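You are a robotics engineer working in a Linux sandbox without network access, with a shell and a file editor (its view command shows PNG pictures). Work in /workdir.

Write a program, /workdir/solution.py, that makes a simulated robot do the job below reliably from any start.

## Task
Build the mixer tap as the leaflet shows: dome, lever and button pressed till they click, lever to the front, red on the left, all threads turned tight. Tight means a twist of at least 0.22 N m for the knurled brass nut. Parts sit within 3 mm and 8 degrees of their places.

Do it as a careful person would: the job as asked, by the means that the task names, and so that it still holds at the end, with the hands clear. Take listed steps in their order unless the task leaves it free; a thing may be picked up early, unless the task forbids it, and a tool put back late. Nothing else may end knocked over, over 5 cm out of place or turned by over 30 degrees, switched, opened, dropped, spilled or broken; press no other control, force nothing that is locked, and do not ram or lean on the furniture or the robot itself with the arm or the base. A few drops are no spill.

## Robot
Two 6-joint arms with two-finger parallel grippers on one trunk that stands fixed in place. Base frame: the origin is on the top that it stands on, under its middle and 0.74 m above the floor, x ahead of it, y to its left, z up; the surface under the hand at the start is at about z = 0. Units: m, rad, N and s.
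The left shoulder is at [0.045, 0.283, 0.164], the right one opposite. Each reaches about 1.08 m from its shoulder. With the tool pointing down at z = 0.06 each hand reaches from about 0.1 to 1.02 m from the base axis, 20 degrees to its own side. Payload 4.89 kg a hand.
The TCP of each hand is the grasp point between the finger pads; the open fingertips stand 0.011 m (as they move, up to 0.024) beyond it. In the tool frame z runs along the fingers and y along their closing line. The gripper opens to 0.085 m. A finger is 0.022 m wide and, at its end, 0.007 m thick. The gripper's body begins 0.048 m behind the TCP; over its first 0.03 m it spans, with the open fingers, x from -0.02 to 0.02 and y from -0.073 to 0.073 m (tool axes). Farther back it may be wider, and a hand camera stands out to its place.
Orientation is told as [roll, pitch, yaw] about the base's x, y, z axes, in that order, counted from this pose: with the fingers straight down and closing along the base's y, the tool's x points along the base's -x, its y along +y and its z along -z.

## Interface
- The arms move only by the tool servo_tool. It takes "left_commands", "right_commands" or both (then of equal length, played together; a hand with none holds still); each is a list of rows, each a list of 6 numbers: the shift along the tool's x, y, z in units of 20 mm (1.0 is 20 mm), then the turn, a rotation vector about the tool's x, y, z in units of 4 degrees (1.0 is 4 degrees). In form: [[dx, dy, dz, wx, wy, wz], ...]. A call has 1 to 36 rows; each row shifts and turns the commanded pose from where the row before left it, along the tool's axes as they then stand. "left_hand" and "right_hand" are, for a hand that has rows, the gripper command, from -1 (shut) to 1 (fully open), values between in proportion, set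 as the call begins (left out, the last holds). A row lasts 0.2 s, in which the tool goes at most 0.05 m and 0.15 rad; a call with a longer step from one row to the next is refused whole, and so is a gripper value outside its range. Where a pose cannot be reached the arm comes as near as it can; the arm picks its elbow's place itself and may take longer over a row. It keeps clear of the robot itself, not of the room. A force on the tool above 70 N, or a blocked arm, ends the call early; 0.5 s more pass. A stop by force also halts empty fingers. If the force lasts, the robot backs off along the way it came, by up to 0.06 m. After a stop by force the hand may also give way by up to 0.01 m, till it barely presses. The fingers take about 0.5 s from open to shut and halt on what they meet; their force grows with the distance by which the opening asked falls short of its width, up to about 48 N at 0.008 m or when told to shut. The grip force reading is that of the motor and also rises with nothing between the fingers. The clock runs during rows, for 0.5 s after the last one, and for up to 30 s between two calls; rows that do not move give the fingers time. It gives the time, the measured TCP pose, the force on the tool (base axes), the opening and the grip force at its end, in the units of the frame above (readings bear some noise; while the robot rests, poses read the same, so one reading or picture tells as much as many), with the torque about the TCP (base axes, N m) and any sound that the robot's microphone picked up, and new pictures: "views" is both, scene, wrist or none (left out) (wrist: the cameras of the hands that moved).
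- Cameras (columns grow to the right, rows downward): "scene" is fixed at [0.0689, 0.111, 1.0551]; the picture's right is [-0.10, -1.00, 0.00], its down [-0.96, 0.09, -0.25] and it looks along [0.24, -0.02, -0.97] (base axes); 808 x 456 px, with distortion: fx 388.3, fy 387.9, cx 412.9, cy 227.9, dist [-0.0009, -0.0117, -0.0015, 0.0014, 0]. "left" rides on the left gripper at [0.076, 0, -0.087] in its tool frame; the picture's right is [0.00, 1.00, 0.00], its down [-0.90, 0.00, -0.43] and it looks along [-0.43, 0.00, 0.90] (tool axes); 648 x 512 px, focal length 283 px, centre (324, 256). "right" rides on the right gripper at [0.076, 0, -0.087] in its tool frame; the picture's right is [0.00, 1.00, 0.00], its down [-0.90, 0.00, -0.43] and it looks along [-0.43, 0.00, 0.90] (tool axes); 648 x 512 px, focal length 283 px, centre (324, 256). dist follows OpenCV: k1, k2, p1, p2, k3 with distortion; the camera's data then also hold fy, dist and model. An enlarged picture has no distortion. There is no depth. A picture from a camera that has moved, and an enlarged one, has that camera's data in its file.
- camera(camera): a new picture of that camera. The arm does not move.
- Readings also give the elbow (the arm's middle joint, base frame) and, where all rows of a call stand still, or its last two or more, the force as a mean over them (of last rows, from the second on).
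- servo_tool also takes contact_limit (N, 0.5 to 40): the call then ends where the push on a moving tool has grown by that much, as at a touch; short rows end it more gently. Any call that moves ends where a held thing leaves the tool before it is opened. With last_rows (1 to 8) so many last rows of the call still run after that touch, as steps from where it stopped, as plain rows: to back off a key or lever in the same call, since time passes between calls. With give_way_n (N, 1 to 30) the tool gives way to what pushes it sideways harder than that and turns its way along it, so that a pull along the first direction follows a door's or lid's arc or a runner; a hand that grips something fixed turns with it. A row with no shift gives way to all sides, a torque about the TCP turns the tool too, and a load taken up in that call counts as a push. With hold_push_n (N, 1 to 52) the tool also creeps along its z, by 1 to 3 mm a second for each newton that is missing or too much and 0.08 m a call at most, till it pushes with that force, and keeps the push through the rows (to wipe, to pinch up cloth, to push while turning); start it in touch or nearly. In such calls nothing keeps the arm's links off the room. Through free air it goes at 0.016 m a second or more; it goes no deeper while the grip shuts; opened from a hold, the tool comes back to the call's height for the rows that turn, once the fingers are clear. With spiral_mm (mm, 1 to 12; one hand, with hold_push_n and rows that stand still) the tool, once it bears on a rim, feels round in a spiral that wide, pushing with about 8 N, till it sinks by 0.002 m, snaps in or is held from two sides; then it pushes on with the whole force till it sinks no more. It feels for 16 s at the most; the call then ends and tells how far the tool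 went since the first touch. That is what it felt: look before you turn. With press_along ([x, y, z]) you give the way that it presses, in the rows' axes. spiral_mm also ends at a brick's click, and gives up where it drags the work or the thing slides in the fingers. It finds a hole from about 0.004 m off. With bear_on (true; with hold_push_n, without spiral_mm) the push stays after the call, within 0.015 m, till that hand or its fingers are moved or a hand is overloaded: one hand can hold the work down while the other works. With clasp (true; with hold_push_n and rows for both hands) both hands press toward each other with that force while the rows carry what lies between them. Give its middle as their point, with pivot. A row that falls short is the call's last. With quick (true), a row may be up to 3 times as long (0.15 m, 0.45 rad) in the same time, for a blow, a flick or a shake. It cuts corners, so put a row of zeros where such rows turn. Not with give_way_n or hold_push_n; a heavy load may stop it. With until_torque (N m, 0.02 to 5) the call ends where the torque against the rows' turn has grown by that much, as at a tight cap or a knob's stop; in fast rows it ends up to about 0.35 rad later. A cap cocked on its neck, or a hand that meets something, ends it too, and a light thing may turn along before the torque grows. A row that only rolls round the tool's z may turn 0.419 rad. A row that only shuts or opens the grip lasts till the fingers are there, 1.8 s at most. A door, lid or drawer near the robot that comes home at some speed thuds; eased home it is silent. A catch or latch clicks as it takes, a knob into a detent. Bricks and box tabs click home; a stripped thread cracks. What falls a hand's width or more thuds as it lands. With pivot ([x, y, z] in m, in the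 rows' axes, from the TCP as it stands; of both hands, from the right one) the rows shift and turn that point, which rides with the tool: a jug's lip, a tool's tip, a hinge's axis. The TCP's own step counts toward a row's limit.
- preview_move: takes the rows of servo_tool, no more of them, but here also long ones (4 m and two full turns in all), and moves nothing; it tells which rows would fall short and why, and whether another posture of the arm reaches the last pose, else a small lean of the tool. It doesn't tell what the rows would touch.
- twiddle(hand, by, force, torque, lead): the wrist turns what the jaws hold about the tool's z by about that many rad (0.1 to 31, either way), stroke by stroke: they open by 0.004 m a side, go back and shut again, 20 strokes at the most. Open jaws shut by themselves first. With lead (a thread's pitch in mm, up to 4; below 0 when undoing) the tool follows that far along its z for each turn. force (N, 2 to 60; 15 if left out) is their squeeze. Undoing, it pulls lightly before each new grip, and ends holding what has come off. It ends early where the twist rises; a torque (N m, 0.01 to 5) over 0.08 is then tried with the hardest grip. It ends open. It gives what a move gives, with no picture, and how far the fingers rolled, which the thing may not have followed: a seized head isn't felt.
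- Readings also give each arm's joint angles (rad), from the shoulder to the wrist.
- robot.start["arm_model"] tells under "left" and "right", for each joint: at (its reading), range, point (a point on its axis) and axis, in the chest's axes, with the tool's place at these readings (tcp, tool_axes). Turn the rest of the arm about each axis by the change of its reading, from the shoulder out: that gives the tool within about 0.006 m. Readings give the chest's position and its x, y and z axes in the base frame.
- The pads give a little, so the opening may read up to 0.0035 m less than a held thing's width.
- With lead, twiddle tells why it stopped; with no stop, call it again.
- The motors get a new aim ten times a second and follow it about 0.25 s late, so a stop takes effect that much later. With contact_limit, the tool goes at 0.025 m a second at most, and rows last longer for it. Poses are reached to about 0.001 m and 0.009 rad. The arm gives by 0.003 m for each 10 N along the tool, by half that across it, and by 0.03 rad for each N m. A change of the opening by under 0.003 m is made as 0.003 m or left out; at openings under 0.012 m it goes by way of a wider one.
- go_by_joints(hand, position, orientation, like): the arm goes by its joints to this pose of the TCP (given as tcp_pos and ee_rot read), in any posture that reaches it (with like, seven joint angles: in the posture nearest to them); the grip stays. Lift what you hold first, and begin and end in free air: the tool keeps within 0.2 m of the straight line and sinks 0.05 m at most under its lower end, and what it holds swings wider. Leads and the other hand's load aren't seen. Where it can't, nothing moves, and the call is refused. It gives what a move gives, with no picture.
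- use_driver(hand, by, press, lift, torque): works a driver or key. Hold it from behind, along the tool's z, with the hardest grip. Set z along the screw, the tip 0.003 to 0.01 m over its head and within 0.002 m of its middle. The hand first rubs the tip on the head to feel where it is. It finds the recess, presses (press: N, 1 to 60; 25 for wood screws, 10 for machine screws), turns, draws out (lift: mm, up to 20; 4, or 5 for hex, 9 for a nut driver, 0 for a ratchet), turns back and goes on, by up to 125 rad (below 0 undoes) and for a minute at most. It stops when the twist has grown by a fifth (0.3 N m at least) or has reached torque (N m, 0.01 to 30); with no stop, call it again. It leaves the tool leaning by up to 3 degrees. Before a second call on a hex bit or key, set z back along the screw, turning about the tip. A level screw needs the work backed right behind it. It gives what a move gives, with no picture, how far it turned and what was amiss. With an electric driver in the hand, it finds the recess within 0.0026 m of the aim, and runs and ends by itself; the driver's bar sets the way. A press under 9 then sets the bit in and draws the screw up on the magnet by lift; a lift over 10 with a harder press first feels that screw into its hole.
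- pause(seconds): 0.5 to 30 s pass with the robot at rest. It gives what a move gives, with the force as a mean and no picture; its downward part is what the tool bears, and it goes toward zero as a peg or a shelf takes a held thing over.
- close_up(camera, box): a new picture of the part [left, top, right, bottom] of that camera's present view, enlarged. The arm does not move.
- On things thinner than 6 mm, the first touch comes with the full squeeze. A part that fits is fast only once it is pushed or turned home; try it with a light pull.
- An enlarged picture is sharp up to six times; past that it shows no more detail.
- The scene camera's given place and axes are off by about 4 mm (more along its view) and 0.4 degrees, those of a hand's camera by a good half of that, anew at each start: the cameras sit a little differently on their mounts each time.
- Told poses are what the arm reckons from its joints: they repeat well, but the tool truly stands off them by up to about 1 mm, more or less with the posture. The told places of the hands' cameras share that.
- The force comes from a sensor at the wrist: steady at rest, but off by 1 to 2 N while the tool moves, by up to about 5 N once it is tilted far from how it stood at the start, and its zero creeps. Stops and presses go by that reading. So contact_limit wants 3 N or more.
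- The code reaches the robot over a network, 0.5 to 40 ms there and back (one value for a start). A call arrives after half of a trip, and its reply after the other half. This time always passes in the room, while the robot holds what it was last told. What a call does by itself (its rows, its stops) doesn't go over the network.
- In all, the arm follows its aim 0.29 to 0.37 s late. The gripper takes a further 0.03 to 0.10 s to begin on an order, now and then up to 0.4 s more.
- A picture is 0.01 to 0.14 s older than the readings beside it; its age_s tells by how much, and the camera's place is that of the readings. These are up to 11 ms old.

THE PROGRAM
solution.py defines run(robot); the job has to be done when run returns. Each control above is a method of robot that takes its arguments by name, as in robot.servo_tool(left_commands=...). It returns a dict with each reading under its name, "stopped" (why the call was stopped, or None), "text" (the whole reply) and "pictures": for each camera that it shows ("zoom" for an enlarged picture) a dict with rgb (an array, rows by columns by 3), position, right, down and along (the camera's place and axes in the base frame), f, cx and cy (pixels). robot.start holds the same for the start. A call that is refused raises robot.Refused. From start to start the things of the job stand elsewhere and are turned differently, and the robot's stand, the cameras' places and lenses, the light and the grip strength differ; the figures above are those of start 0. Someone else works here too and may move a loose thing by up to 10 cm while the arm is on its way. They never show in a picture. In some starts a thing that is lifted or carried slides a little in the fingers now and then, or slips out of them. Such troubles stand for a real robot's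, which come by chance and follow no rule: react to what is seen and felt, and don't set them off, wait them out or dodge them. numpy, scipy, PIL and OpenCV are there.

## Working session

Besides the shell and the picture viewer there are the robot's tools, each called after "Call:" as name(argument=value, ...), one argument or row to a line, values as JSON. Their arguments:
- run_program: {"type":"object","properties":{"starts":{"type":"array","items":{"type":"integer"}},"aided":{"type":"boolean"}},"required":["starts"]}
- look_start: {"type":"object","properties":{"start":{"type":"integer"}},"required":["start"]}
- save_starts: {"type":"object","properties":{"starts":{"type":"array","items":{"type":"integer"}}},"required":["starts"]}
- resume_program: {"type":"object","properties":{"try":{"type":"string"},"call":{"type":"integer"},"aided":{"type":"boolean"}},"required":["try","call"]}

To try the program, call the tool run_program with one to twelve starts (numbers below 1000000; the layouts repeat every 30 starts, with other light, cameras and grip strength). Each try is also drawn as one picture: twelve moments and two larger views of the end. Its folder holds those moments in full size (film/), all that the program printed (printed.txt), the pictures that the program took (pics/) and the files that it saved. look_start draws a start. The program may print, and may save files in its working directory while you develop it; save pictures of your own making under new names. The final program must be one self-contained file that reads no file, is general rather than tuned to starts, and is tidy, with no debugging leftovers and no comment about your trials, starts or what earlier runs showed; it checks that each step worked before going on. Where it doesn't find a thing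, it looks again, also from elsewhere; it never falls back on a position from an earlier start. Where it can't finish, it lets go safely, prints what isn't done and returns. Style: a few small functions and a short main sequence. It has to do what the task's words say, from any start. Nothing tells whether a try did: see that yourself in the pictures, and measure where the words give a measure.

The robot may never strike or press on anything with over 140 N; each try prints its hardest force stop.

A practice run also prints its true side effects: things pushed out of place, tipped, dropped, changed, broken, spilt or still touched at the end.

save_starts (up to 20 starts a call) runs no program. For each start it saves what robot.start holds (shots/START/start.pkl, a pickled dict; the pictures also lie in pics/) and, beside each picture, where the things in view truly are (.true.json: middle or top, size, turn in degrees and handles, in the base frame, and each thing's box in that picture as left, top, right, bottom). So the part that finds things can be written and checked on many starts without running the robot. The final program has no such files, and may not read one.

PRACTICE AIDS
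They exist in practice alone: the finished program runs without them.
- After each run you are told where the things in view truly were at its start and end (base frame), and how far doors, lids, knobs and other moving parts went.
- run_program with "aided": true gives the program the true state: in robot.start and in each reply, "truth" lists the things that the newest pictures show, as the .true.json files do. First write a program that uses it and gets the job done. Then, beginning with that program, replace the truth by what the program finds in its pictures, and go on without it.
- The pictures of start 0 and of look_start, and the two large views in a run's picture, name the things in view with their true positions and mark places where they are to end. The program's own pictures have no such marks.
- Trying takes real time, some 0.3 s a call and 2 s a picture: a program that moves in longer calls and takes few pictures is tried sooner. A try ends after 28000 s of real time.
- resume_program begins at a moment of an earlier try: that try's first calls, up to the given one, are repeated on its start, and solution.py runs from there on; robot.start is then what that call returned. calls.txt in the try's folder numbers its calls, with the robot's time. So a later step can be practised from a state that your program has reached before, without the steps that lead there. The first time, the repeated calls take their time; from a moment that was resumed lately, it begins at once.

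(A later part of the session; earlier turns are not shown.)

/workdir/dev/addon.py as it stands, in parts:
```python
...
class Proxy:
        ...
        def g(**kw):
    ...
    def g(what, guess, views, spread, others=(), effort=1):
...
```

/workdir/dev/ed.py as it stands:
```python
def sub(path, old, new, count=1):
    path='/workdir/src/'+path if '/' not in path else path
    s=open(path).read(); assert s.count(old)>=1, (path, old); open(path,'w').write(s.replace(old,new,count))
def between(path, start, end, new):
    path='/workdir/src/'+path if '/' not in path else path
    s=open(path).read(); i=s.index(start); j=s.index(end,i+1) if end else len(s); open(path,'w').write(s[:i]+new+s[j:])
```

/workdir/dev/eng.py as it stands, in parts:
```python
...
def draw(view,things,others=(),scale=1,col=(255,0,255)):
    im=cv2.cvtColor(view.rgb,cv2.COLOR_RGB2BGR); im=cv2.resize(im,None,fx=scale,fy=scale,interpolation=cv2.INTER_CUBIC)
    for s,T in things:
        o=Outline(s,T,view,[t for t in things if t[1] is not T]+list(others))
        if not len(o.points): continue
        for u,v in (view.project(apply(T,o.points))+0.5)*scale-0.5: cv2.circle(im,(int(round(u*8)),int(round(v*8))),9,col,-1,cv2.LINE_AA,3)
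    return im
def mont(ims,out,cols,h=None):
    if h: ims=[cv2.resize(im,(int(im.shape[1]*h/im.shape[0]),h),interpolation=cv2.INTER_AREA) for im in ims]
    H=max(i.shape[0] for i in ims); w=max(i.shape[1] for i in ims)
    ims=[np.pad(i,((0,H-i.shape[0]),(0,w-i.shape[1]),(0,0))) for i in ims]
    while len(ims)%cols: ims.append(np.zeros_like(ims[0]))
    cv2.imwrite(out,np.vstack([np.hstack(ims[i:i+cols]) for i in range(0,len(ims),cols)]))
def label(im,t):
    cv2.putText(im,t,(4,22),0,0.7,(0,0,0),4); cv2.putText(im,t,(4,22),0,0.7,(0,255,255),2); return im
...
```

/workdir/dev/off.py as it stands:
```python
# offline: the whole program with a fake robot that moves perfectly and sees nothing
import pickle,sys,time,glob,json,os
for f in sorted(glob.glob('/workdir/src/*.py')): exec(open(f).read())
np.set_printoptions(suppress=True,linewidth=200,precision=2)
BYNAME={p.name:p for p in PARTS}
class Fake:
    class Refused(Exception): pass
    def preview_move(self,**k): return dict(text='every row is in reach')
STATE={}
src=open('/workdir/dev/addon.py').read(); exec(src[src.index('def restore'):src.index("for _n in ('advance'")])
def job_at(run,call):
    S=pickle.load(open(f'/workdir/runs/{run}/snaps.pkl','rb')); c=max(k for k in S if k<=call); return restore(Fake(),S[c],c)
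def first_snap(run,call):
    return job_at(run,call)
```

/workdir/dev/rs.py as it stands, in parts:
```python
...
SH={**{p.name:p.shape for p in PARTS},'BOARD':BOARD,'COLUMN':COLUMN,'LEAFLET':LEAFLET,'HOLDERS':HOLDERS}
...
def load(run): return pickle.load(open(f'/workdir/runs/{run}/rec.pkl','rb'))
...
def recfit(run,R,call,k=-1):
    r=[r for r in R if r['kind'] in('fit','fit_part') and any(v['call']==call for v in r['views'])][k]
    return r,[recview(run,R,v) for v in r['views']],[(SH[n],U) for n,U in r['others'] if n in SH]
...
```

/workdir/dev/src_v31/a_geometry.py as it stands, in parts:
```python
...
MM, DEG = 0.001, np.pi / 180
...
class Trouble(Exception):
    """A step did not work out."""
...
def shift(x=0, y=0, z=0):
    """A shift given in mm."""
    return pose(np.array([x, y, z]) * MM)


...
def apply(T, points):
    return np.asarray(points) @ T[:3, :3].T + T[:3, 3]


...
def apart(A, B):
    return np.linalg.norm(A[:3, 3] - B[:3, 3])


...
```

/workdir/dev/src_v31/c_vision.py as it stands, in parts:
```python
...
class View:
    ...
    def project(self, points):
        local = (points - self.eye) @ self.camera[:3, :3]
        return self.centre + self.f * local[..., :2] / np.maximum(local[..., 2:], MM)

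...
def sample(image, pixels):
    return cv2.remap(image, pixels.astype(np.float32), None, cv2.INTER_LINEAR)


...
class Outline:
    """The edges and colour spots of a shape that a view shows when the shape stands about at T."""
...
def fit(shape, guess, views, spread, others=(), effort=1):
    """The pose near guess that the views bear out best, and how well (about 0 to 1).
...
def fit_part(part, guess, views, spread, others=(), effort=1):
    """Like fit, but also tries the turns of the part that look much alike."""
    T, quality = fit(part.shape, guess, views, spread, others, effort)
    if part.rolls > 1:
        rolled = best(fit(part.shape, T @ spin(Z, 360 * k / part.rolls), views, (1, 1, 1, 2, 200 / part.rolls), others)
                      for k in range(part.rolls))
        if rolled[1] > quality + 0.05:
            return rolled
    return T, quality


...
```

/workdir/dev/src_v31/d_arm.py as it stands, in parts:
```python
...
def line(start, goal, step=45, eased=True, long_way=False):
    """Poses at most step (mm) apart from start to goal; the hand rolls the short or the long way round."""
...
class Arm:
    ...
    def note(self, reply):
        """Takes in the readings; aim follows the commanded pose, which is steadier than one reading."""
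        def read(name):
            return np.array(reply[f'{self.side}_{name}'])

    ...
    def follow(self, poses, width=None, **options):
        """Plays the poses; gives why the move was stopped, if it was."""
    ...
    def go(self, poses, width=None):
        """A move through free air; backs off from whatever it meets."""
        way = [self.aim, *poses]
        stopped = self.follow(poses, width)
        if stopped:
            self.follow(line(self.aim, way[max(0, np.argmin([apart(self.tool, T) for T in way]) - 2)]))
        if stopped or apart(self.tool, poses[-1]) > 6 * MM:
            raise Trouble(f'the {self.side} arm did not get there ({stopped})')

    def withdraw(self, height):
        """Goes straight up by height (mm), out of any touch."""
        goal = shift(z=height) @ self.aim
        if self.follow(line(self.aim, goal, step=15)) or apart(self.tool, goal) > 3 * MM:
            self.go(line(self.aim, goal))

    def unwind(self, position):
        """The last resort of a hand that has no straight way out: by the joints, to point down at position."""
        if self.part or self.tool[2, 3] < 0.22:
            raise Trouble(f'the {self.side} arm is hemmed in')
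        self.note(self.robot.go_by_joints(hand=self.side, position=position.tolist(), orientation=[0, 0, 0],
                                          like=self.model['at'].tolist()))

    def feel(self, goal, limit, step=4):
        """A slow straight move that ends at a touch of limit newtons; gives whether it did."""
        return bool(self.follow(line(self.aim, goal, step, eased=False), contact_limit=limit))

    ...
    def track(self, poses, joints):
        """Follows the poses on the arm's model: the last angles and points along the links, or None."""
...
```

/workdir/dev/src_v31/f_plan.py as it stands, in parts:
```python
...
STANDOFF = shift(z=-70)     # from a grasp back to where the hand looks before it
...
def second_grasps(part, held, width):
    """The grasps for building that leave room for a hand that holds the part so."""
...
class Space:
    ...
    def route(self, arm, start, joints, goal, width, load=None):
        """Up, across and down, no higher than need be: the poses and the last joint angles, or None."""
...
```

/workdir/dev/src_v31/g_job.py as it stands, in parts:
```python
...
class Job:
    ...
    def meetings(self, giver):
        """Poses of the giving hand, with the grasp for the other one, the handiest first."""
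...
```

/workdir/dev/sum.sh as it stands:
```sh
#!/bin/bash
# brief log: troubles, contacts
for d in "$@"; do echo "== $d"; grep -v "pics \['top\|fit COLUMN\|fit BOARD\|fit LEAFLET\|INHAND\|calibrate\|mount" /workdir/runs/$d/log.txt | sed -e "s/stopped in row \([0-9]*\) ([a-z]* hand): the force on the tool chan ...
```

View /workdir/runs/031_start21/film.png

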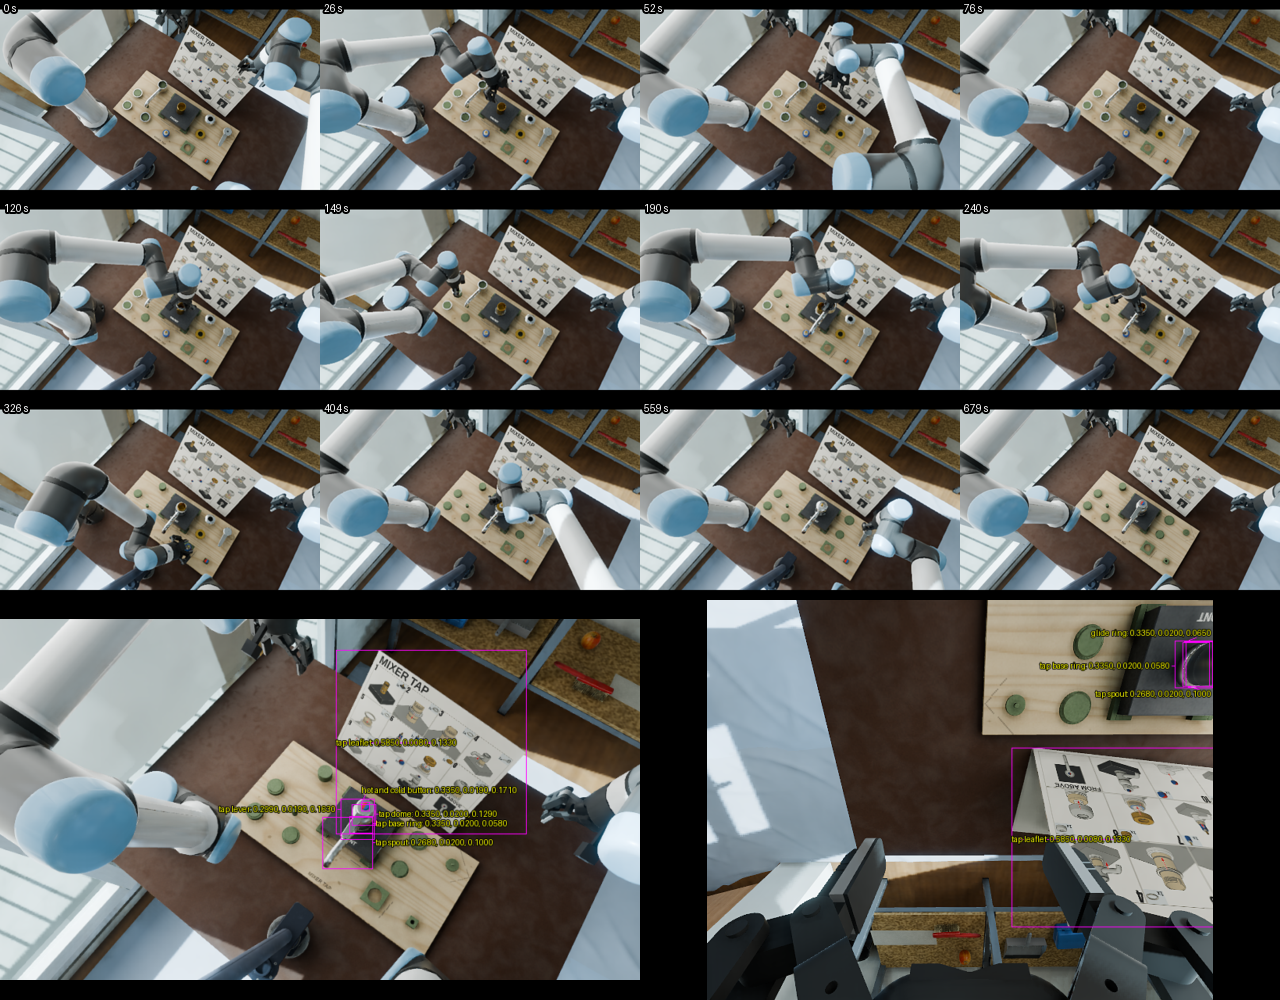

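```bash
cd /workdir && sed -n '165,172p' runs/031_start21/calls.txt | cut -c1-260; grep -a "c16[6-9]\]\|c170\]" runs/031_start21/log.txt | cut -c1-260; cat > /tmp/p.py <<'E'
exec(open('/workdir/dev/off.py').read())
for c in (166,169):
    job=job_at('031_start21',c); L=job.arms[0]; print(c,L.tool,L.joints)
job=job_at('031_start21',166); L,R=job.arms
for tool,grasp in job.meetings(L):
    r=job.route(L,tool)
    if r and job.route(R,tool@L.held@grasp.tool@STANDOFF):
        print(tool,r[1],len(r[0])); j=L.joints
        for T in r[0]:
            j2=L.track([T],j)[0]; print(j2,np.abs(j2-j).max().round(2)); j=j2
        break
E
python /tmp/p.py | head -80
```

```text
165 284.9 s servo_tool
166 285.8 s servo_tool
167 285.9 s close_up
168 289.1 s preview_move
169 294.8 s servo_tool
170 294.9 s close_up
171 298.0 s preview_move
172 303.3 s servo_tool
[286s c166] hand_over left
[286s c167]   fit cartridge q=0.77 INHAND d=[ 0.39 -0.05 -0.38] dr=[ 0.12 -0.4   0.14] at [10.51  0.3  24.95] pics [167]
[286s c167]   fit cartridge q=0.75 INHAND d=[ 0.46 -0.17 -0.42] dr=[ 0.26 -0.31  0.08] at [10.57  0.19 24.91] pics [167]
[295s c169]   TROUBLE in hand_over the left arm did not get there (None)
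[295s c169] hand_over left
[295s c170]   fit cartridge q=0.74 INHAND d=[-0.03  0.02  0.8 ] dr=[-3.08  1.33  0.91] at [10.47  0.33 25.74] pics [170]
[295s c170]   fit cartridge q=0.76 INHAND d=[-0.04  0.02  0.82] dr=[-3.03  1.34  0.95] at [10.47  0.33 25.76] pics [170]
[295s c170]   TROUBLE in hand_over the hands cannot meet
[295s c170] put_back left
166 [[-0.57  0.51  0.65  0.19]
 [ 0.34  0.86 -0.38  0.02]
 [-0.75  0.   -0.66  0.07]
 [ 0.    0.    0.    1.  ]] [1.22 0.39 0.   2.64 3.75 2.07 0.5 ]
169 [[ 0.01  1.    0.01  0.33]
 [ 0.7   0.   -0.72  0.03]
 [-0.72  0.01 -0.7   0.29]
 [ 0.    0.    0.    1.  ]] [ 0.27 -0.36  0.    2.27  2.19  0.81 -1.19]
[[ 0.    1.   -0.    0.33]
 [ 0.71 -0.   -0.71  0.03]
 [-0.71  0.   -0.71  0.29]
 [ 0.    0.    0.    1.  ]] [ 0.28 -0.34  0.    2.26  2.19  0.82 -1.19] 25
[1.22 0.31 0.   2.64 3.67 2.07 0.5 ] 0.08
[1.22 0.12 0.   2.62 3.46 2.07 0.5 ] 0.21
[ 1.22 -0.04  0.    2.58  3.26  2.07  0.5 ] 0.2
[ 1.22 -0.1   0.    2.56  3.18  2.07  0.5 ] 0.08
[ 1.22 -0.1   0.    2.56  3.18  2.06  0.49] 0.01
[ 1.19 -0.12  0.    2.56  3.17  2.03  0.45] 0.03
[ 1.16 -0.15  0.    2.56  3.15  1.99  0.4 ] 0.05
[ 1.11 -0.18  0.    2.56  3.13  1.92  0.33] 0.07
[ 1.05 -0.22  0.    2.56  3.09  1.84  0.25] 0.08
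[ 0.98 -0.27  0.    2.55  3.04  1.75  0.15] 0.1
[ 0.9  -0.31  0.    2.55  2.99  1.65  0.04] 0.11
[ 0.82 -0.34  0.    2.53  2.92  1.54 -0.07] 0.11
[ 0.73 -0.37  0.    2.52  2.85  1.44 -0.19] 0.12
[ 0.65 -0.4   0.    2.5   2.78  1.33 -0.31] 0.12
[ 0.58 -0.41  0.    2.47  2.7   1.23 -0.44] 0.13
[ 0.51 -0.41  0.    2.44  2.62  1.15 -0.56] 0.12
[ 0.45 -0.41  0.    2.41  2.54  1.07 -0.68] 0.12
[ 0.41 -0.4   0.    2.38  2.46  1.   -0.8 ] 0.11
[ 0.37 -0.39  0.    2.35  2.39  0.95 -0.9 ] 0.11
[ 0.33 -0.37  0.    2.32  2.33  0.9  -0.99] 0.09
[ 0.31 -0.36  0.    2.3   2.28  0.87 -1.07] 0.08
[ 0.29 -0.35  0.    2.28  2.23  0.84 -1.13] 0.06
[ 0.28 -0.34  0.    2.27  2.2   0.83 -1.17] 0.04
[ 0.28 -0.34  0.    2.26  2.19  0.82 -1.19] 0.01
[ 0.28 -0.34  0.    2.26  2.19  0.82 -1.19] 0.0
```

```bash
cd /workdir && cat > /tmp/p.py <<'E'
exec(open('/workdir/dev/off.py').read())
job=job_at('031_start21',170); L,R=job.arms
print(L.held, L.tries)
print(len(second_grasps(L.part,L.held,L.width)), len(job.meetings(L)))
job=job_at('031_start21',169); L,R=job.arms
print([g.cost for g in second_grasps(L.part,L.held,L.width)], len(job.meetings(L)))
E
python /tmp/p.py | head -80
```

```text
[[ 0.36  0.61 -0.71  0.01]
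 [ 0.85 -0.52 -0.01  0.  ]
 [-0.37 -0.6  -0.71  0.03]
 [ 0.    0.    0.    1.  ]] 2
0 0
[np.float64(30.0), np.float64(20.0), np.float64(20.0), np.float64(30.0)] 200
```

Call:
run_program(
  starts=[17,20,25,29,30,40],
  aided=false,
)

```text
start 17: the program ran to its end; ended at 717 s after 406 calls; force stops 0; side effects: none; picture: runs/032_start17/film.png
truly, at the start (base frame, m): tap base ring middle [0.255, 0.205, 0.026], turned -90.0 degrees; glide ring middle [0.25, 0.325, 0.029], turned -90.0 degrees; tap spout middle [0.386, 0.235, 0.049], turned -90.0 degrees; glide ring middle [0.34, 0.325, 0.029], turned -90.0 degrees; tap cartridge middle [0.127, 0.006, 0.019], turned 92.0 degrees; knurled brass nut middle [0.35, -0.08, 0.026], turned -90.0 degrees; tap dome middle [0.445, -0.08, 0.032], turned -90.0 degrees; tap lever middle [0.404, -0.185, 0.038], turned -90.0 degrees; hot and cold button middle [0.255, -0.175, 0.029], turned -90.0 degrees; tap leaflet middle [0.631, 0.062, 0.133], turned -87.0 degrees; tap body middle [0.385, 0.07, 0.072], turned -90.0 degrees; tap kit board middle [0.34, 0.07, 0.023], turned -90.0 degrees
truly, at the end (base frame, m): tap base ring middle [0.385, 0.07, 0.058], turned -89.0 degrees; glide ring middle [0.385, 0.07, 0.113], turned -90.0 degrees; tap spout middle [0.318, 0.07, 0.1], turned -91.0 degrees; glide ring middle [0.385, 0.07, 0.065], turned -91.0 degrees; tap dome middle [0.385, 0.07, 0.129], turned -90.0 degrees; tap lever middle [0.348, 0.068, 0.163], turned -87.0 degrees; hot and cold button middle [0.385, 0.07, 0.171], turned -87.0 degrees; tap body middle [0.385, 0.07, 0.072], turned -90.0 degrees; tap leaflet middle [0.631, 0.062, 0.133], turned -87.0 degrees; tap kit board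 middle [0.34, 0.07, 0.023], turned -90.0 degrees
cartridge: it lies differently than it seemed
nut: it slipped out of the fingers
The tap is built.

start 20: the program ran to its end; ended at 691 s after 391 calls; force stops 0; side effects: none; picture: runs/032_start20/film.png
truly, at the start (base frame, m): tap base ring middle [0.255, 0.155, 0.026], turned -90.0 degrees; glide ring middle [0.25, 0.275, 0.029], turned -90.0 degrees; tap spout middle [0.386, 0.185, 0.049], turned -90.0 degrees; glide ring middle [0.34, 0.275, 0.029], turned -90.0 degrees; tap cartridge middle [0.194, -0.143, 0.046], turned 25.0 degrees; knurled brass nut middle [0.35, -0.13, 0.026], turned -90.0 degrees; tap dome middle [0.445, -0.13, 0.032], turned -90.0 degrees; tap lever middle [0.404, -0.235, 0.038], turned -90.0 degrees; hot and cold button middle [0.255, -0.225, 0.029], turned -90.0 degrees; tap leaflet middle [0.648, -0.049, 0.133], turned -92.0 degrees; tap body middle [0.385, 0.02, 0.072], turned -90.0 degrees; tap kit board middle [0.34, 0.02, 0.023], turned -90.0 degrees
truly, at the end (base frame, m): tap base ring middle [0.385, 0.019, 0.058], turned -90.0 degrees; glide ring middle [0.385, 0.02, 0.113], turned -90.0 degrees; tap spout middle [0.319, 0.019, 0.1], turned -89.0 degrees; glide ring middle [0.385, 0.019, 0.065], turned -89.0 degrees; tap dome middle [0.385, 0.02, 0.129], turned -90.0 degrees; tap lever middle [0.349, 0.019, 0.163], turned -90.0 degrees; hot and cold button middle [0.385, 0.02, 0.171], turned -90.0 degrees; tap leaflet middle [0.648, -0.049, 0.133], turned -92.0 degrees; tap body middle [0.385, 0.02, 0.072], turned -90.0 degrees
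base ring: it slipped out of the fingers
The tap is built.

start 25: the program ran to its end; ended at 617 s after 344 calls; force stops 0; side effects: none; picture: runs/032_start25/film.png
truly, at the start (base frame, m): tap base ring middle [0.255, 0.205, 0.026], turned -90.0 degrees; glide ring middle [0.25, 0.325, 0.029], turned -90.0 degrees; tap spout middle [0.168, 0.098, 0.032], turned -70.0 degrees; glide ring middle [0.34, 0.325, 0.029], turned -90.0 degrees; tap cartridge middle [0.228, -0.114, 0.046], turned 76.0 degrees; knurled brass nut middle [0.35, -0.08, 0.026], turned -90.0 degrees; tap dome middle [0.445, -0.08, 0.032], turned -90.0 degrees; tap lever middle [0.404, -0.185, 0.038], turned -90.0 degrees; hot and cold button middle [0.255, -0.175, 0.029], turned -90.0 degrees; tap leaflet middle [0.643, 0.109, 0.133], turned -96.0 degrees; tap body middle [0.385, 0.07, 0.072], turned -90.0 degrees; tap kit board middle [0.34, 0.07, 0.023], turned -90.0 degrees
truly, at the end (base frame, m): tap base ring middle [0.385, 0.07, 0.058], turned -90.0 degrees; tap spout middle [0.319, 0.069, 0.1], turned -90.0 degrees; glide ring middle [0.385, 0.07, 0.065], turned -90.0 degrees; tap dome middle [0.385, 0.07, 0.129], turned -90.0 degrees; tap lever middle [0.349, 0.07, 0.163], turned -89.0 degrees; hot and cold button middle [0.385, 0.07, 0.171], turned -90.0 degrees; tap leaflet middle [0.643, 0.109, 0.133], turned -96.0 degrees; tap body middle [0.385, 0.07, 0.072], turned -90.0 degrees; tap kit board middle [0.34, 0.07, 0.023], turned -90.0 degrees
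The tap is built.

start 29: the program ran to its end; ended at 748 s after 411 calls; force stops 0; side effects: none; picture: runs/032_start29/film.png
truly, at the start (base frame, m): tap base ring middle [0.205, 0.205, 0.026], turned -90.0 degrees; glide ring middle [0.2, 0.325, 0.029], turned -90.0 degrees; tap spout middle [0.336, 0.235, 0.049], turned -90.0 degrees; tap cartridge middle [0.189, 0.036, 0.046], turned -66.0 degrees; knurled brass nut middle [0.3, -0.08, 0.026], turned -90.0 degrees; tap dome middle [0.395, -0.08, 0.032], turned -90.0 degrees; tap lever middle [0.354, -0.185, 0.038], turned -90.0 degrees; hot and cold button middle [0.205, -0.175, 0.029], turned -90.0 degrees; tap leaflet middle [0.588, 0.045, 0.133], turned -89.0 degrees; tap body middle [0.335, 0.07, 0.072], turned -90.0 degrees
truly, at the end (base frame, m): tap base ring middle [0.335, 0.07, 0.058], turned -89.0 degrees; glide ring middle [0.335, 0.07, 0.113], turned -92.0 degrees; tap spout middle [0.269, 0.072, 0.1], turned -92.0 degrees; glide ring middle [0.335, 0.07, 0.065], turned -92.0 degrees; tap dome middle [0.335, 0.07, 0.129], turned -90.0 degrees; tap lever middle [0.299, 0.069, 0.163], turned -89.0 degrees; hot and cold button middle [0.335, 0.07, 0.171], turned -90.0 degrees; tap leaflet middle [0.588, 0.045, 0.133], turned -89.0 degrees; tap body middle [0.335, 0.07, 0.072], turned -90.0 degrees
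base ring: it slipped out of the fingers
upper glide ring: it lies differently than it seemed
cartridge: it slipped out of the fingers
The tap is built.

start 30: the program ran to its end; ended at 643 s after 353 calls; force stops 0; side effects: none; picture: runs/032_start30/film.png
truly, at the start (base frame, m): tap base ring middle [0.205, 0.155, 0.026], turned -90.0 degrees; glide ring middle [0.2, 0.275, 0.029], turned -90.0 degrees; tap spout middle [0.432, 0.213, 0.038], turned 2.0 degrees; glide ring middle [0.29, 0.275, 0.029], turned -90.0 degrees; tap cartridge middle [0.156, 0.076, 0.046], turned 63.0 degrees; knurled brass nut middle [0.3, -0.13, 0.026], turned -90.0 degrees; tap dome middle [0.395, -0.13, 0.032], turned -90.0 degrees; tap lever middle [0.354, -0.235, 0.038], turned -90.0 degrees; hot and cold button middle [0.205, -0.225, 0.029], turned -90.0 degrees; tap leaflet middle [0.578, 0.046, 0.133], turned -90.0 degrees; tap body middle [0.335, 0.02, 0.072], turned -90.0 degrees; tap kit board middle [0.29, 0.02, 0.023], turned -90.0 degrees
truly, at the end (base frame, m): tap base ring middle [0.335, 0.02, 0.058], turned -89.0 degrees; tap spout middle [0.268, 0.019, 0.1], turned -90.0 degrees; glide ring middle [0.335, 0.02, 0.065], turned -90.0 degrees; tap dome middle [0.335, 0.02, 0.129], turned -90.0 degrees; tap lever middle [0.299, 0.02, 0.163], turned -90.0 degrees; hot and cold button middle [0.335, 0.02, 0.171], turned -89.0 degrees; tap leaflet middle [0.578, 0.046, 0.133], turned -90.0 degrees
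The tap is built.

start 40: the program ran to its end; ended at 648 s after 371 calls; force stops 0; side effects: none; picture: runs/032_start40/film.png
truly, at the start (base frame, m): tap base ring middle [0.205, 0.155, 0.026], turned -90.0 degrees; glide ring middle [0.2, 0.275, 0.029], turned -90.0 degrees; tap spout middle [0.336, 0.185, 0.049], turned -90.0 degrees; glide ring middle [0.29, 0.275, 0.029], turned -90.0 degrees; tap cartridge middle [0.477, -0.004, 0.017], turned 90.0 degrees; knurled brass nut middle [0.3, -0.13, 0.026], turned -90.0 degrees; tap dome middle [0.395, -0.13, 0.032], turned -90.0 degrees; tap lever middle [0.354, -0.235, 0.038], turned -90.0 degrees; hot and cold button middle [0.205, -0.225, 0.029], turned -90.0 degrees; tap leaflet middle [0.604, -0.101, 0.133], turned -88.0 degrees
truly, at the end (base frame, m): tap base ring middle [0.335, 0.02, 0.058], turned -91.0 degrees; glide ring middle [0.335, 0.019, 0.113], turned -90.0 degrees; tap spout middle [0.268, 0.021, 0.1], turned -91.0 degrees; glide ring middle [0.335, 0.02, 0.065], turned -90.0 degrees; tap dome middle [0.335, 0.02, 0.129], turned -89.0 degrees; tap lever middle [0.299, 0.02, 0.163], turned -91.0 degrees; hot and cold button middle [0.335, 0.019, 0.171], turned -91.0 degrees; tap leaflet middle [0.604, -0.101, 0.133], turned -88.0 degrees
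cartridge: it sits differently in the fingers than it seemed
cartridge: it sits differently in the fingers than it seemed
The tap is built.
```

```bash
cd /workdir; dev/sum.sh 032_start40 | sed -n '/pick_up cartridge/,/pick_up nut/p' | cut -c1-170 | head -42; dev/sum.sh 032_start29 | grep -B6 -A8 "lies differently" | cut -c1-170;  dev/sum.sh 032_start17 | grep -B6 -A5 "lies differently" | cut -c1-170
```

```text
[232s c156] pick_up cartridge
[242s c159] fit cartridge q=0.89 d=[-0.21 -0.66 0.2 ] dr=[-2.52 -0.39 -1.05] mid [477.05 -4.99 17.51] yaw -90.5 tilt 89.4 pics [159]
[242s c159] fit cartridge q=0.89 d=[ 0.04 -0.66 0.48] dr=[-3.83 -0.68 -0.94] mid [477.29 -4.97 17.07] yaw -90.2 tilt 90.7 pics [159]
[242s c160] take left cartridge grasp [ 2.7 -10.09 15.1 ] r[ 75.12 -57.64 83.43] open 47 b=False
[248s c162] {lim: 8} [460.2 -7.7 27.7] F [0.7, -0.1, 1.6] w 47.2 []
[249s c163] -> held [13.88 1.05 11.85] r[74.87 57.48 83.46] w 34.4 lean 7
[250s c164] hand_over left
[266s c170] fit cartridge q=1.00 d=[0.44 1.07 0.49] dr=[ -0.31 1.12 178.26] mid [336.78 0.84 284.32] yaw 169.0 tilt 39.4 pics [170]
[266s c170] fit cartridge q=1.00 d=[0.44 1.07 0.49] dr=[ -0.31 1.12 178.25] mid [336.78 0.84 284.32] yaw 169.0 tilt 39.4 pics [170]
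[266s c171] fit cartridge q=1.00 d=[-0. 0.03 0.03] dr=[-0.02 0.03 0.02] mid [336.76 0.86 284.34] yaw 169.0 tilt 39.4 pics [171]
[266s c171] fit cartridge q=1.00 d=[-0. 0.03 0.03] dr=[-0.02 0.03 0.02] mid [336.76 0.86 284.34] yaw 169.0 tilt 39.4 pics [171]
[266s c171] TROUBLE in hand_over it sits differently in the fingers than it seemed
[266s c171] hand_over left
[286s c179] fit cartridge q=0.95 d=[0.42 0.83 0.77] dr=[ 0.76 0.57 68.81] mid [336.72 0.36 284.54] yaw 169.1 tilt 39.2 pics [179]
[286s c179] fit cartridge q=0.95 d=[0.42 0.83 0.77] dr=[ 0.76 0.57 68.81] mid [336.71 0.36 284.55] yaw 169.1 tilt 39.2 pics [179]
[286s c180] fit cartridge q=0.95 d=[-0.03 0.04 0.07] dr=[0.01 0.03 0.01] mid [336.67 0.4 284.62] yaw 169.1 tilt 39.2 pics [180]
[286s c180] fit cartridge q=0.95 d=[-0.03 0.03 0.08] dr=[0.01 0.03 0.01] mid [336.67 0.4 284.63] yaw 169.1 tilt 39.2 pics [180]
[286s c180] TROUBLE in hand_over it sits differently in the fingers than it seemed
[286s c180] put_back left
[304s c185] {lim: 5} [368.3 399.6 29.1] F [0.2, 1.1, 0.9] w 34.4 ["TOUCH11
[306s c187] pick_up cartridge
[314s c190] fit cartridge q=1.02 d=[-0.22 0.12 -0.47] dr=[-5.45 -0.99 0.97] mid [386.38 401.11 17.28] yaw -90.5 tilt 89.5 pics [190]
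[314s c190] fit cartridge q=1.03 d=[-0.25 0.11 -0.5 ] dr=[-5.48 -0.99 0.96] mid [386.35 401.1 17.24] yaw -90.5 tilt 89.5 pics [190]
[314s c191] take left cartridge grasp [ -0. -11.46 69.78] r[ 28.19 -28.19 86.76] open 21 b=True
[320s c193] {lim: 8} [425. 401.4 29.5] F [0.8, 0.0, 2.3] w 20.8 []
[321s c194] -> held [31.32 0.84 63.38] r[27.89 28.2 86.71] w 9.2 lean 55
[322s c195] put_on left
[337s c203] {lim: 7} [334.3 7.5 197. ] F [1.9, 1.9, 4.5] w 8.8 []
[340s c204] {lim: 18} [335. 6.6 165.7] F [2.9, 0.6, 1.2] w 8.8 ["TOUCH13
[344s c207] inspect left cartridge
[351s c210] fit cartridge q=0.98 d=[ 0.63 -0.49 1.09] dr=[-0.21 -0.83 -1.7 ] mid [333.76 19.47 127.28] yaw -1.8 tilt 0.9 pics [210]
[351s c210] -> proud 1.09
[351s c210] pick_up nut
[246s c158] fit spout q=0.71 d=[-0.15 0.33 -0.7 ] dr=[-0.36 -1.27 0.1 ] mid [267.53 70.48 100.47] yaw 0.0 tilt 1.3 pics [157, 158]
[246s c158] -> proud 1.15
[246s c158] pick_up upper glide ring
[252s c161] fit upper glide ring q=0.83 d=[-0.26 -0.62 0.06] dr=[-0.24 -0.67 -0. ] mid [199.93 324.47 29. ] yaw -0.1 tilt 0.7 pics [161]
[252s c161] fit upper glide ring q=0.83 d=[-0.26 -0.62 0.05] dr=[-0.23 -0.7 -0. ] mid [199.93 324.47 29. ] yaw -0.1 tilt 0.7 pics [161]
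[252s c162] preview_move {} ["left hand would fall short: row 3 (row 3: the arm would meet the robot's body; short by 0.005 m and 0.0 rad; no clear posture reaches the la
[252s c162] TROUBLE in pick_up it lies differently than it seemed
[252s c162] pick_up upper glide ring
[256s c165] fit upper glide ring q=0.84 d=[-0.23 0.45 0.09] dr=[ 0.35 0.49 -0. ] mid [199.71 324.9 29.09] yaw -0.1 tilt 0.2 pics [165]
[256s c165] fit upper glide ring q=0.84 d=[-0.23 0.45 0.09] dr=[ 0.5 0.68 -0. ] mid [199.72 324.9 29.09] yaw -0.1 tilt 0.3 pics [165]
[256s c166] take left upper glide ring grasp [ 4.46 -4.46 16.16] r[ 9.42 22.75 -44.33] open 66 b=True
[260s c168] {lim: 8} [204.4 320.5 43.1] F [-0.4, -1.1, 0.2] w 66.3 []
[262s c169] -> held [-0.56 -0.26 17.34] r[ 9.27 -22.42 -44.27] w 52.1 lean 24
[263s c170] put_on left
[273s c178] {lim: 7} [339.4 65.3 140.1] F [0.0, -1.5, 0.2] w 52.1 []
[237s c156] -> proud 0.77
[237s c156] pick_up cartridge
[247s c159] fit cartridge q=0.87 d=[-1.68 1.2 -0.79] dr=[ 2.41 -0.09 -176.99] mid [126.82 6.15 19.48] yaw -88.5 tilt 89.8 pics [159]
[247s c159] fit cartridge q=0.87 d=[-1.68 1.2 -0.79] dr=[ 2.41 -0.09 -176.99] mid [126.82 6.15 19.47] yaw -88.5 tilt 89.8 pics [159]
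[247s c160] fit cartridge q=0.88 d=[-0.05 0.05 -0.23] dr=[-0.02 -0.07 -0.09] mid [126.77 6.2 19.28] yaw -88.9 tilt 89.7 pics [160]
[247s c160] fit cartridge q=0.88 d=[-0.05 0.05 -0.24] dr=[-0.02 -0.07 -0.09] mid [126.77 6.2 19.28] yaw -88.9 tilt 89.7 pics [160]
[247s c160] TROUBLE in pick_up it lies differently than it seemed
[247s c160] pick_up cartridge
[258s c163] fit cartridge q=0.88 d=[-0.41 0.47 0.14] dr=[-0.05 -0.14 -0.01] mid [126.37 6.66 19.5 ] yaw -89.6 tilt 89.6 pics [163]
[258s c163] fit cartridge q=0.88 d=[-0.41 0.47 0.14] dr=[-0.05 -0.15 -0.01] mid [126.36 6.66 19.5 ] yaw -89.7 tilt 89.6 pics [163]
[258s c164] take left cartridge grasp [-10.09 2.7 15.1 ] r[-112.56 14.82 125.01] open 47 b=False
[264s c166] {lim: 8} [142.9 6.5 27.6] F [0.5, 0.5, 0.6] w 47.3 []
```

```bash
cd /workdir && grep -a "INHAND" runs/032_start40/log.txt | grep cartridge | cut -c1-150; ls runs/032_start40/pics | sed -n 1,3p; sed -n 1,60p dev/rs.py
```

```text
[250s c165]   fit cartridge q=0.80 INHAND d=[-0.9  -1.4   0.36] dr=[   0.63   -2.16 -177.4 ] at [12.98 -0.35 12.21] pics [165]
[250s c165]   fit cartridge q=0.80 INHAND d=[-0.87 -1.41  0.32] dr=[ -0.98  -1.19 -60.86] at [13.01 -0.36 12.17] pics [165]
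[278s c174]   fit cartridge q=0.80 INHAND d=[-0.64 -0.37  1.37] dr=[ -0.55  -0.42 -68.68] at [12.74 -0.28 12.43] pics [174]
[278s c174]   fit cartridge q=0.79 INHAND d=[-0.68 -0.39  1.42] dr=[-0.68  0.01 -2.47] at [12.7  -0.3  12.48] pics [174]
[330s c198]   fit cartridge q=0.83 INHAND d=[-0.45 -0.96  1.52] dr=[0.33 0.14 1.4 ] at [30.86 -0.12 64.9 ] pics [198]
[330s c198]   fit cartridge q=0.82 INHAND d=[-0.45 -1.02  1.33] dr=[ 0.52 -0.03  2.61] at [30.87 -0.18 64.71] pics [198]
000_left.json
000_left.png
000_right.json
# helpers to replay recorded searches / fits
exec(open('/workdir/dev/eng.py').read())
import os
BYNAME={p.name:p for p in PARTS}
SH={**{p.name:p.shape for p in PARTS},'BOARD':BOARD,'COLUMN':COLUMN,'LEAFLET':LEAFLET,'HOLDERS':HOLDERS}
TRUE = {'base ring': 'tap base ring', 'spout': 'tap spout', 'cartridge': 'tap cartridge', 'nut': 'knurled brass nut', 'dome': 'tap dome', 'lever': 'tap lever', 'button': 'hot and cold button'}
def load(run): return pickle.load(open(f'/workdir/runs/{run}/rec.pkl','rb'))
def topview(run,R,call):
    r=next(r for r in R if r['kind']=='top' and r['call']==call)
    rgb=cv2.imread(f'/workdir/runs/{run}/{call}.png')[...,::-1].copy()
    return View(dict(rgb=rgb,f=r['f'],cx=r['centre'][0]+.5,cy=r['centre'][1]+.5),r['camera'],[(hand_shape(85,slice(9)),r['tool'])])
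def bench_of(r):
    b=Bench(r['board'],r['leaflet']); b.places={BYNAME[k]:v for k,v in r['places'].items()}; return b
def mid(shape,T): return apply(T,(shape.cloud.min(0)+shape.cloud.max(0))/2)
def picfile(run,call):
    import re
    fs=sorted(glob.glob(f'/workdir/runs/{run}/pics/*_zoom.png')+glob.glob(f'/workdir/runs/{run}/pics/*_left.png')+glob.glob(f'/workdir/runs/{run}/pics/*_right.png'),key=lambda f:int(os.path.basename(f).split('_')[0]))
    fs=[f for f in fs if not os.path.basename(f).startswith('000')]
    calls=[int(l.split()[0]) for l in open(f'/workdir/runs/{run}/calls.txt') if l.split()[-1] in('close_up','camera')]
    return fs[calls.index(call)]
def recview(run,R,v):
    if isinstance(v['call'],str): return topview(run,R,v['call'])
    rgb=cv2.imread(picfile(run,v['call']))[...,::-1].copy()
    w=View(dict(rgb=rgb,f=v['f'],cx=v['centre'][0]+.5,cy=v['centre'][1]+.5),v['camera'],[(hand_shape(v['opening'],slice(9)),v['tool'])]); w.call=v['call']; return w
def recfit(run,R,call,k=-1):
    r=[r for r in R if r['kind'] in('fit','fit_part') and any(v['call']==call for v in r['views'])][k]
    return r,[recview(run,R,v) for v in r['views']],[(SH[n],U) for n,U in r['others'] if n in SH]
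def showfits(run,calls,out='/tmp/m.png',cols=3,h=420):
    R=load(run); ims=[]
    for c in calls:
        r,vs,o=recfit(run,R,c); v=next(v for v in vs if v.call==c)
        ims.append(label(draw(v,[(SH[r['name']],r['T'])],o),f"{c} {r['name']} {r['q']:.2f}"))
    mont(ims,out,cols,h)
```

```bash
cd /workdir && cat > /tmp/p.py <<'E'
exec(open('/workdir/dev/rs.py').read())
run='032_start40'; R=load(run); ims=[]
for c in (159,165,174):
    r,vs,o=recfit(run,R,c,0); v=vs[0]
    ims.append(label(v.rgb.copy(),f"{c} raw")); ims.append(label(draw(v,[(SH[r['name']],r['guess'])],o),f"{c} guess")); ims.append(label(draw(v,[(SH[r['name']],r['T'])],o),f"{c} {r['name']} {r['q']:.2f}"))
mont(ims,'/tmp/m.png',3,330)
E
python /tmp/p.py
```

```text
(no output)
```

View /tmp/m.png

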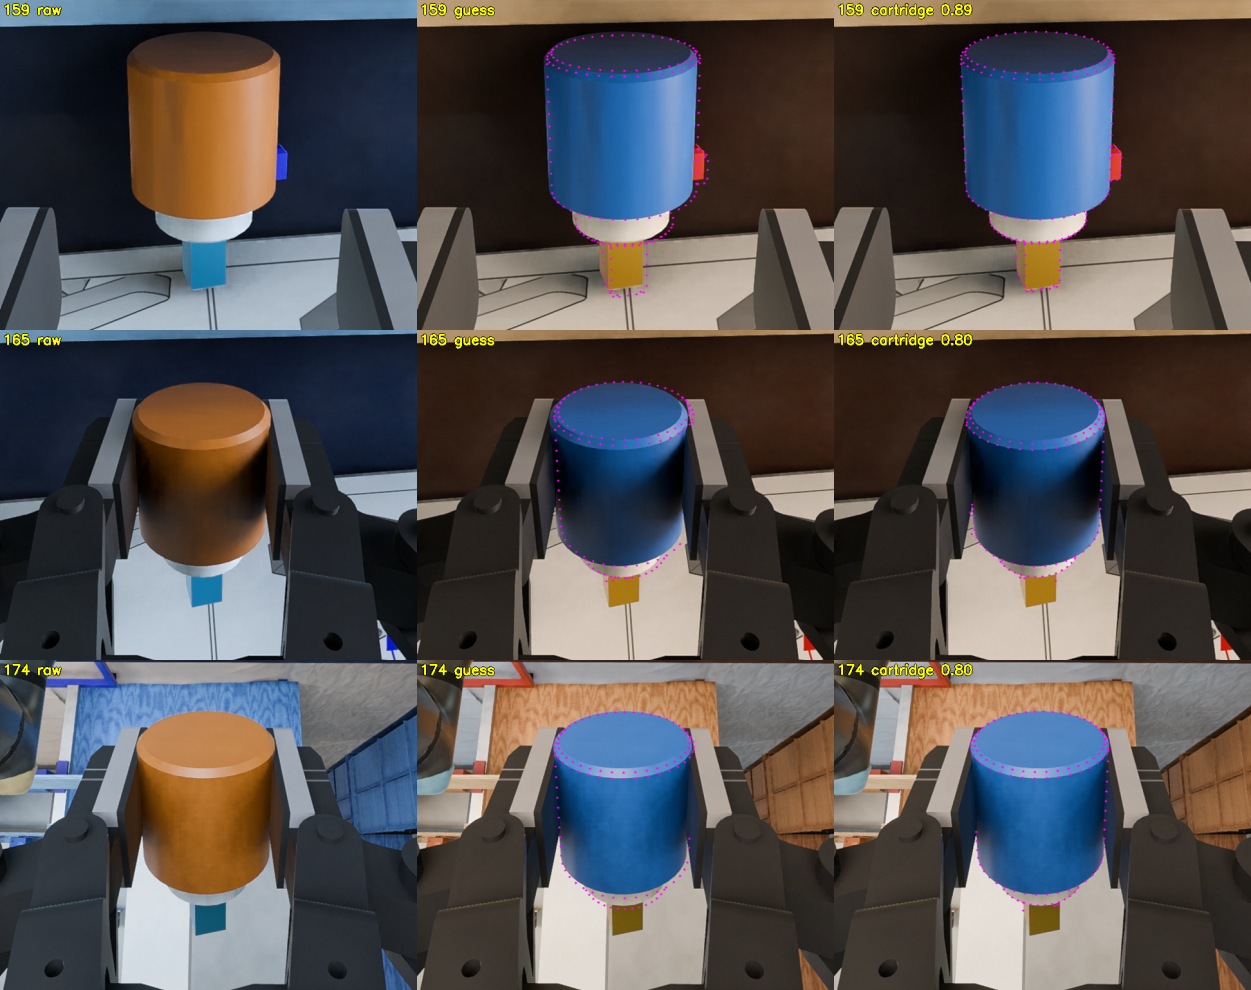

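```bash
cd /workdir && cat > /tmp/p.py <<'E'
exec(open('/workdir/dev/rs.py').read())
run='032_start40'; R=load(run); ims=[]
for c in (159,165,170,174,190,198,210):
    r,vs,o=recfit(run,R,c,0); v=vs[0]; sh=SH[r['name']]
    T,q=fit(sh,r['guess'],vs,r['spread'],o)
    out=[]
    for U in (T,r['T']):
        ol=Outline(sh,U,v,o); s=ol.spots.get('red',np.zeros((0,3)))
        out.append((len(s), sample(v.colours['red'],v.project(apply(U,s))[None])[0].round(1) if len(s) else None))
    print(c,round(q,2),round(r['q'],2),out)
print(len(SH['cartridge'].spots['red']))
E
python /tmp/p.py
```

```text
159 0.89 0.89 [(2, array([1., 1.], dtype=float32)), (2, array([1., 1.], dtype=float32))]
165 0.75 0.8 [(0, None), (0, None)]
170 0.75 1.0 [(2, array([0., 0.], dtype=float32)), (2, array([1., 1.], dtype=float32))]
174 0.74 0.8 [(0, None), (0, None)]
190 0.78 1.02 [(2, array([1., 1.], dtype=float32)), (2, array([1., 1.], dtype=float32))]
198 0.83 0.83 [(2, array([0., 1.], dtype=float32)), (2, array([0., 1.], dtype=float32))]
210 0.97 0.98 [(1, array([1.], dtype=float32)), (1, array([1.], dtype=float32))]
12
```

```bash
cd /workdir && cat > /tmp/e.py <<'E'
exec(open('/workdir/dev/ed.py').read())
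sub('c_vision.py',"if rolled[1] > quality + 0.05:","if rolled[1] > quality + 0.08:")
between('d_arm.py','        way = [self.aim, *poses]','    def feel','''        way = [self.aim, *poses]
        stopped = self.follow(poses, width)
        if not stopped and 3 * MM < apart(self.tool, way[-1]) < 20 * MM:
            stopped = self.follow(line(self.aim, way[-1]))
        if stopped:
            self.follow(line(self.aim, way[max(0, np.argmin([apart(self.tool, T) for T in way]) - 2)]))
        if stopped or apart(self.tool, way[-1]) > 6 * MM:
            raise Trouble(f'the {self.side} arm did not get there ({stopped})')

    def withdraw(self, height):
        """Goes straight up by height (mm), out of any touch."""
        goal = shift(z=height) @ self.aim
        if self.follow(line(self.aim, goal, step=15)) or apart(self.tool, goal) > 3 * MM:
            self.go(line(self.aim, goal))

    def unwind(self, position):
        """The last resort of a hand that has no straight way out: by the joints, to point down at position."""
        if self.part or self.tool[2, 3] < 0.22:
            raise Trouble(f'the {self.side} arm is hemmed in')
        self.note(self.robot.go_by_joints(hand=self.side, position=position.tolist(), orientation=[0, 0, 0],
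                                          like=self.model['at'].tolist()))

''')
E
python /tmp/e.py; dev/mk.sh
```

```text
1622 solution.py
```

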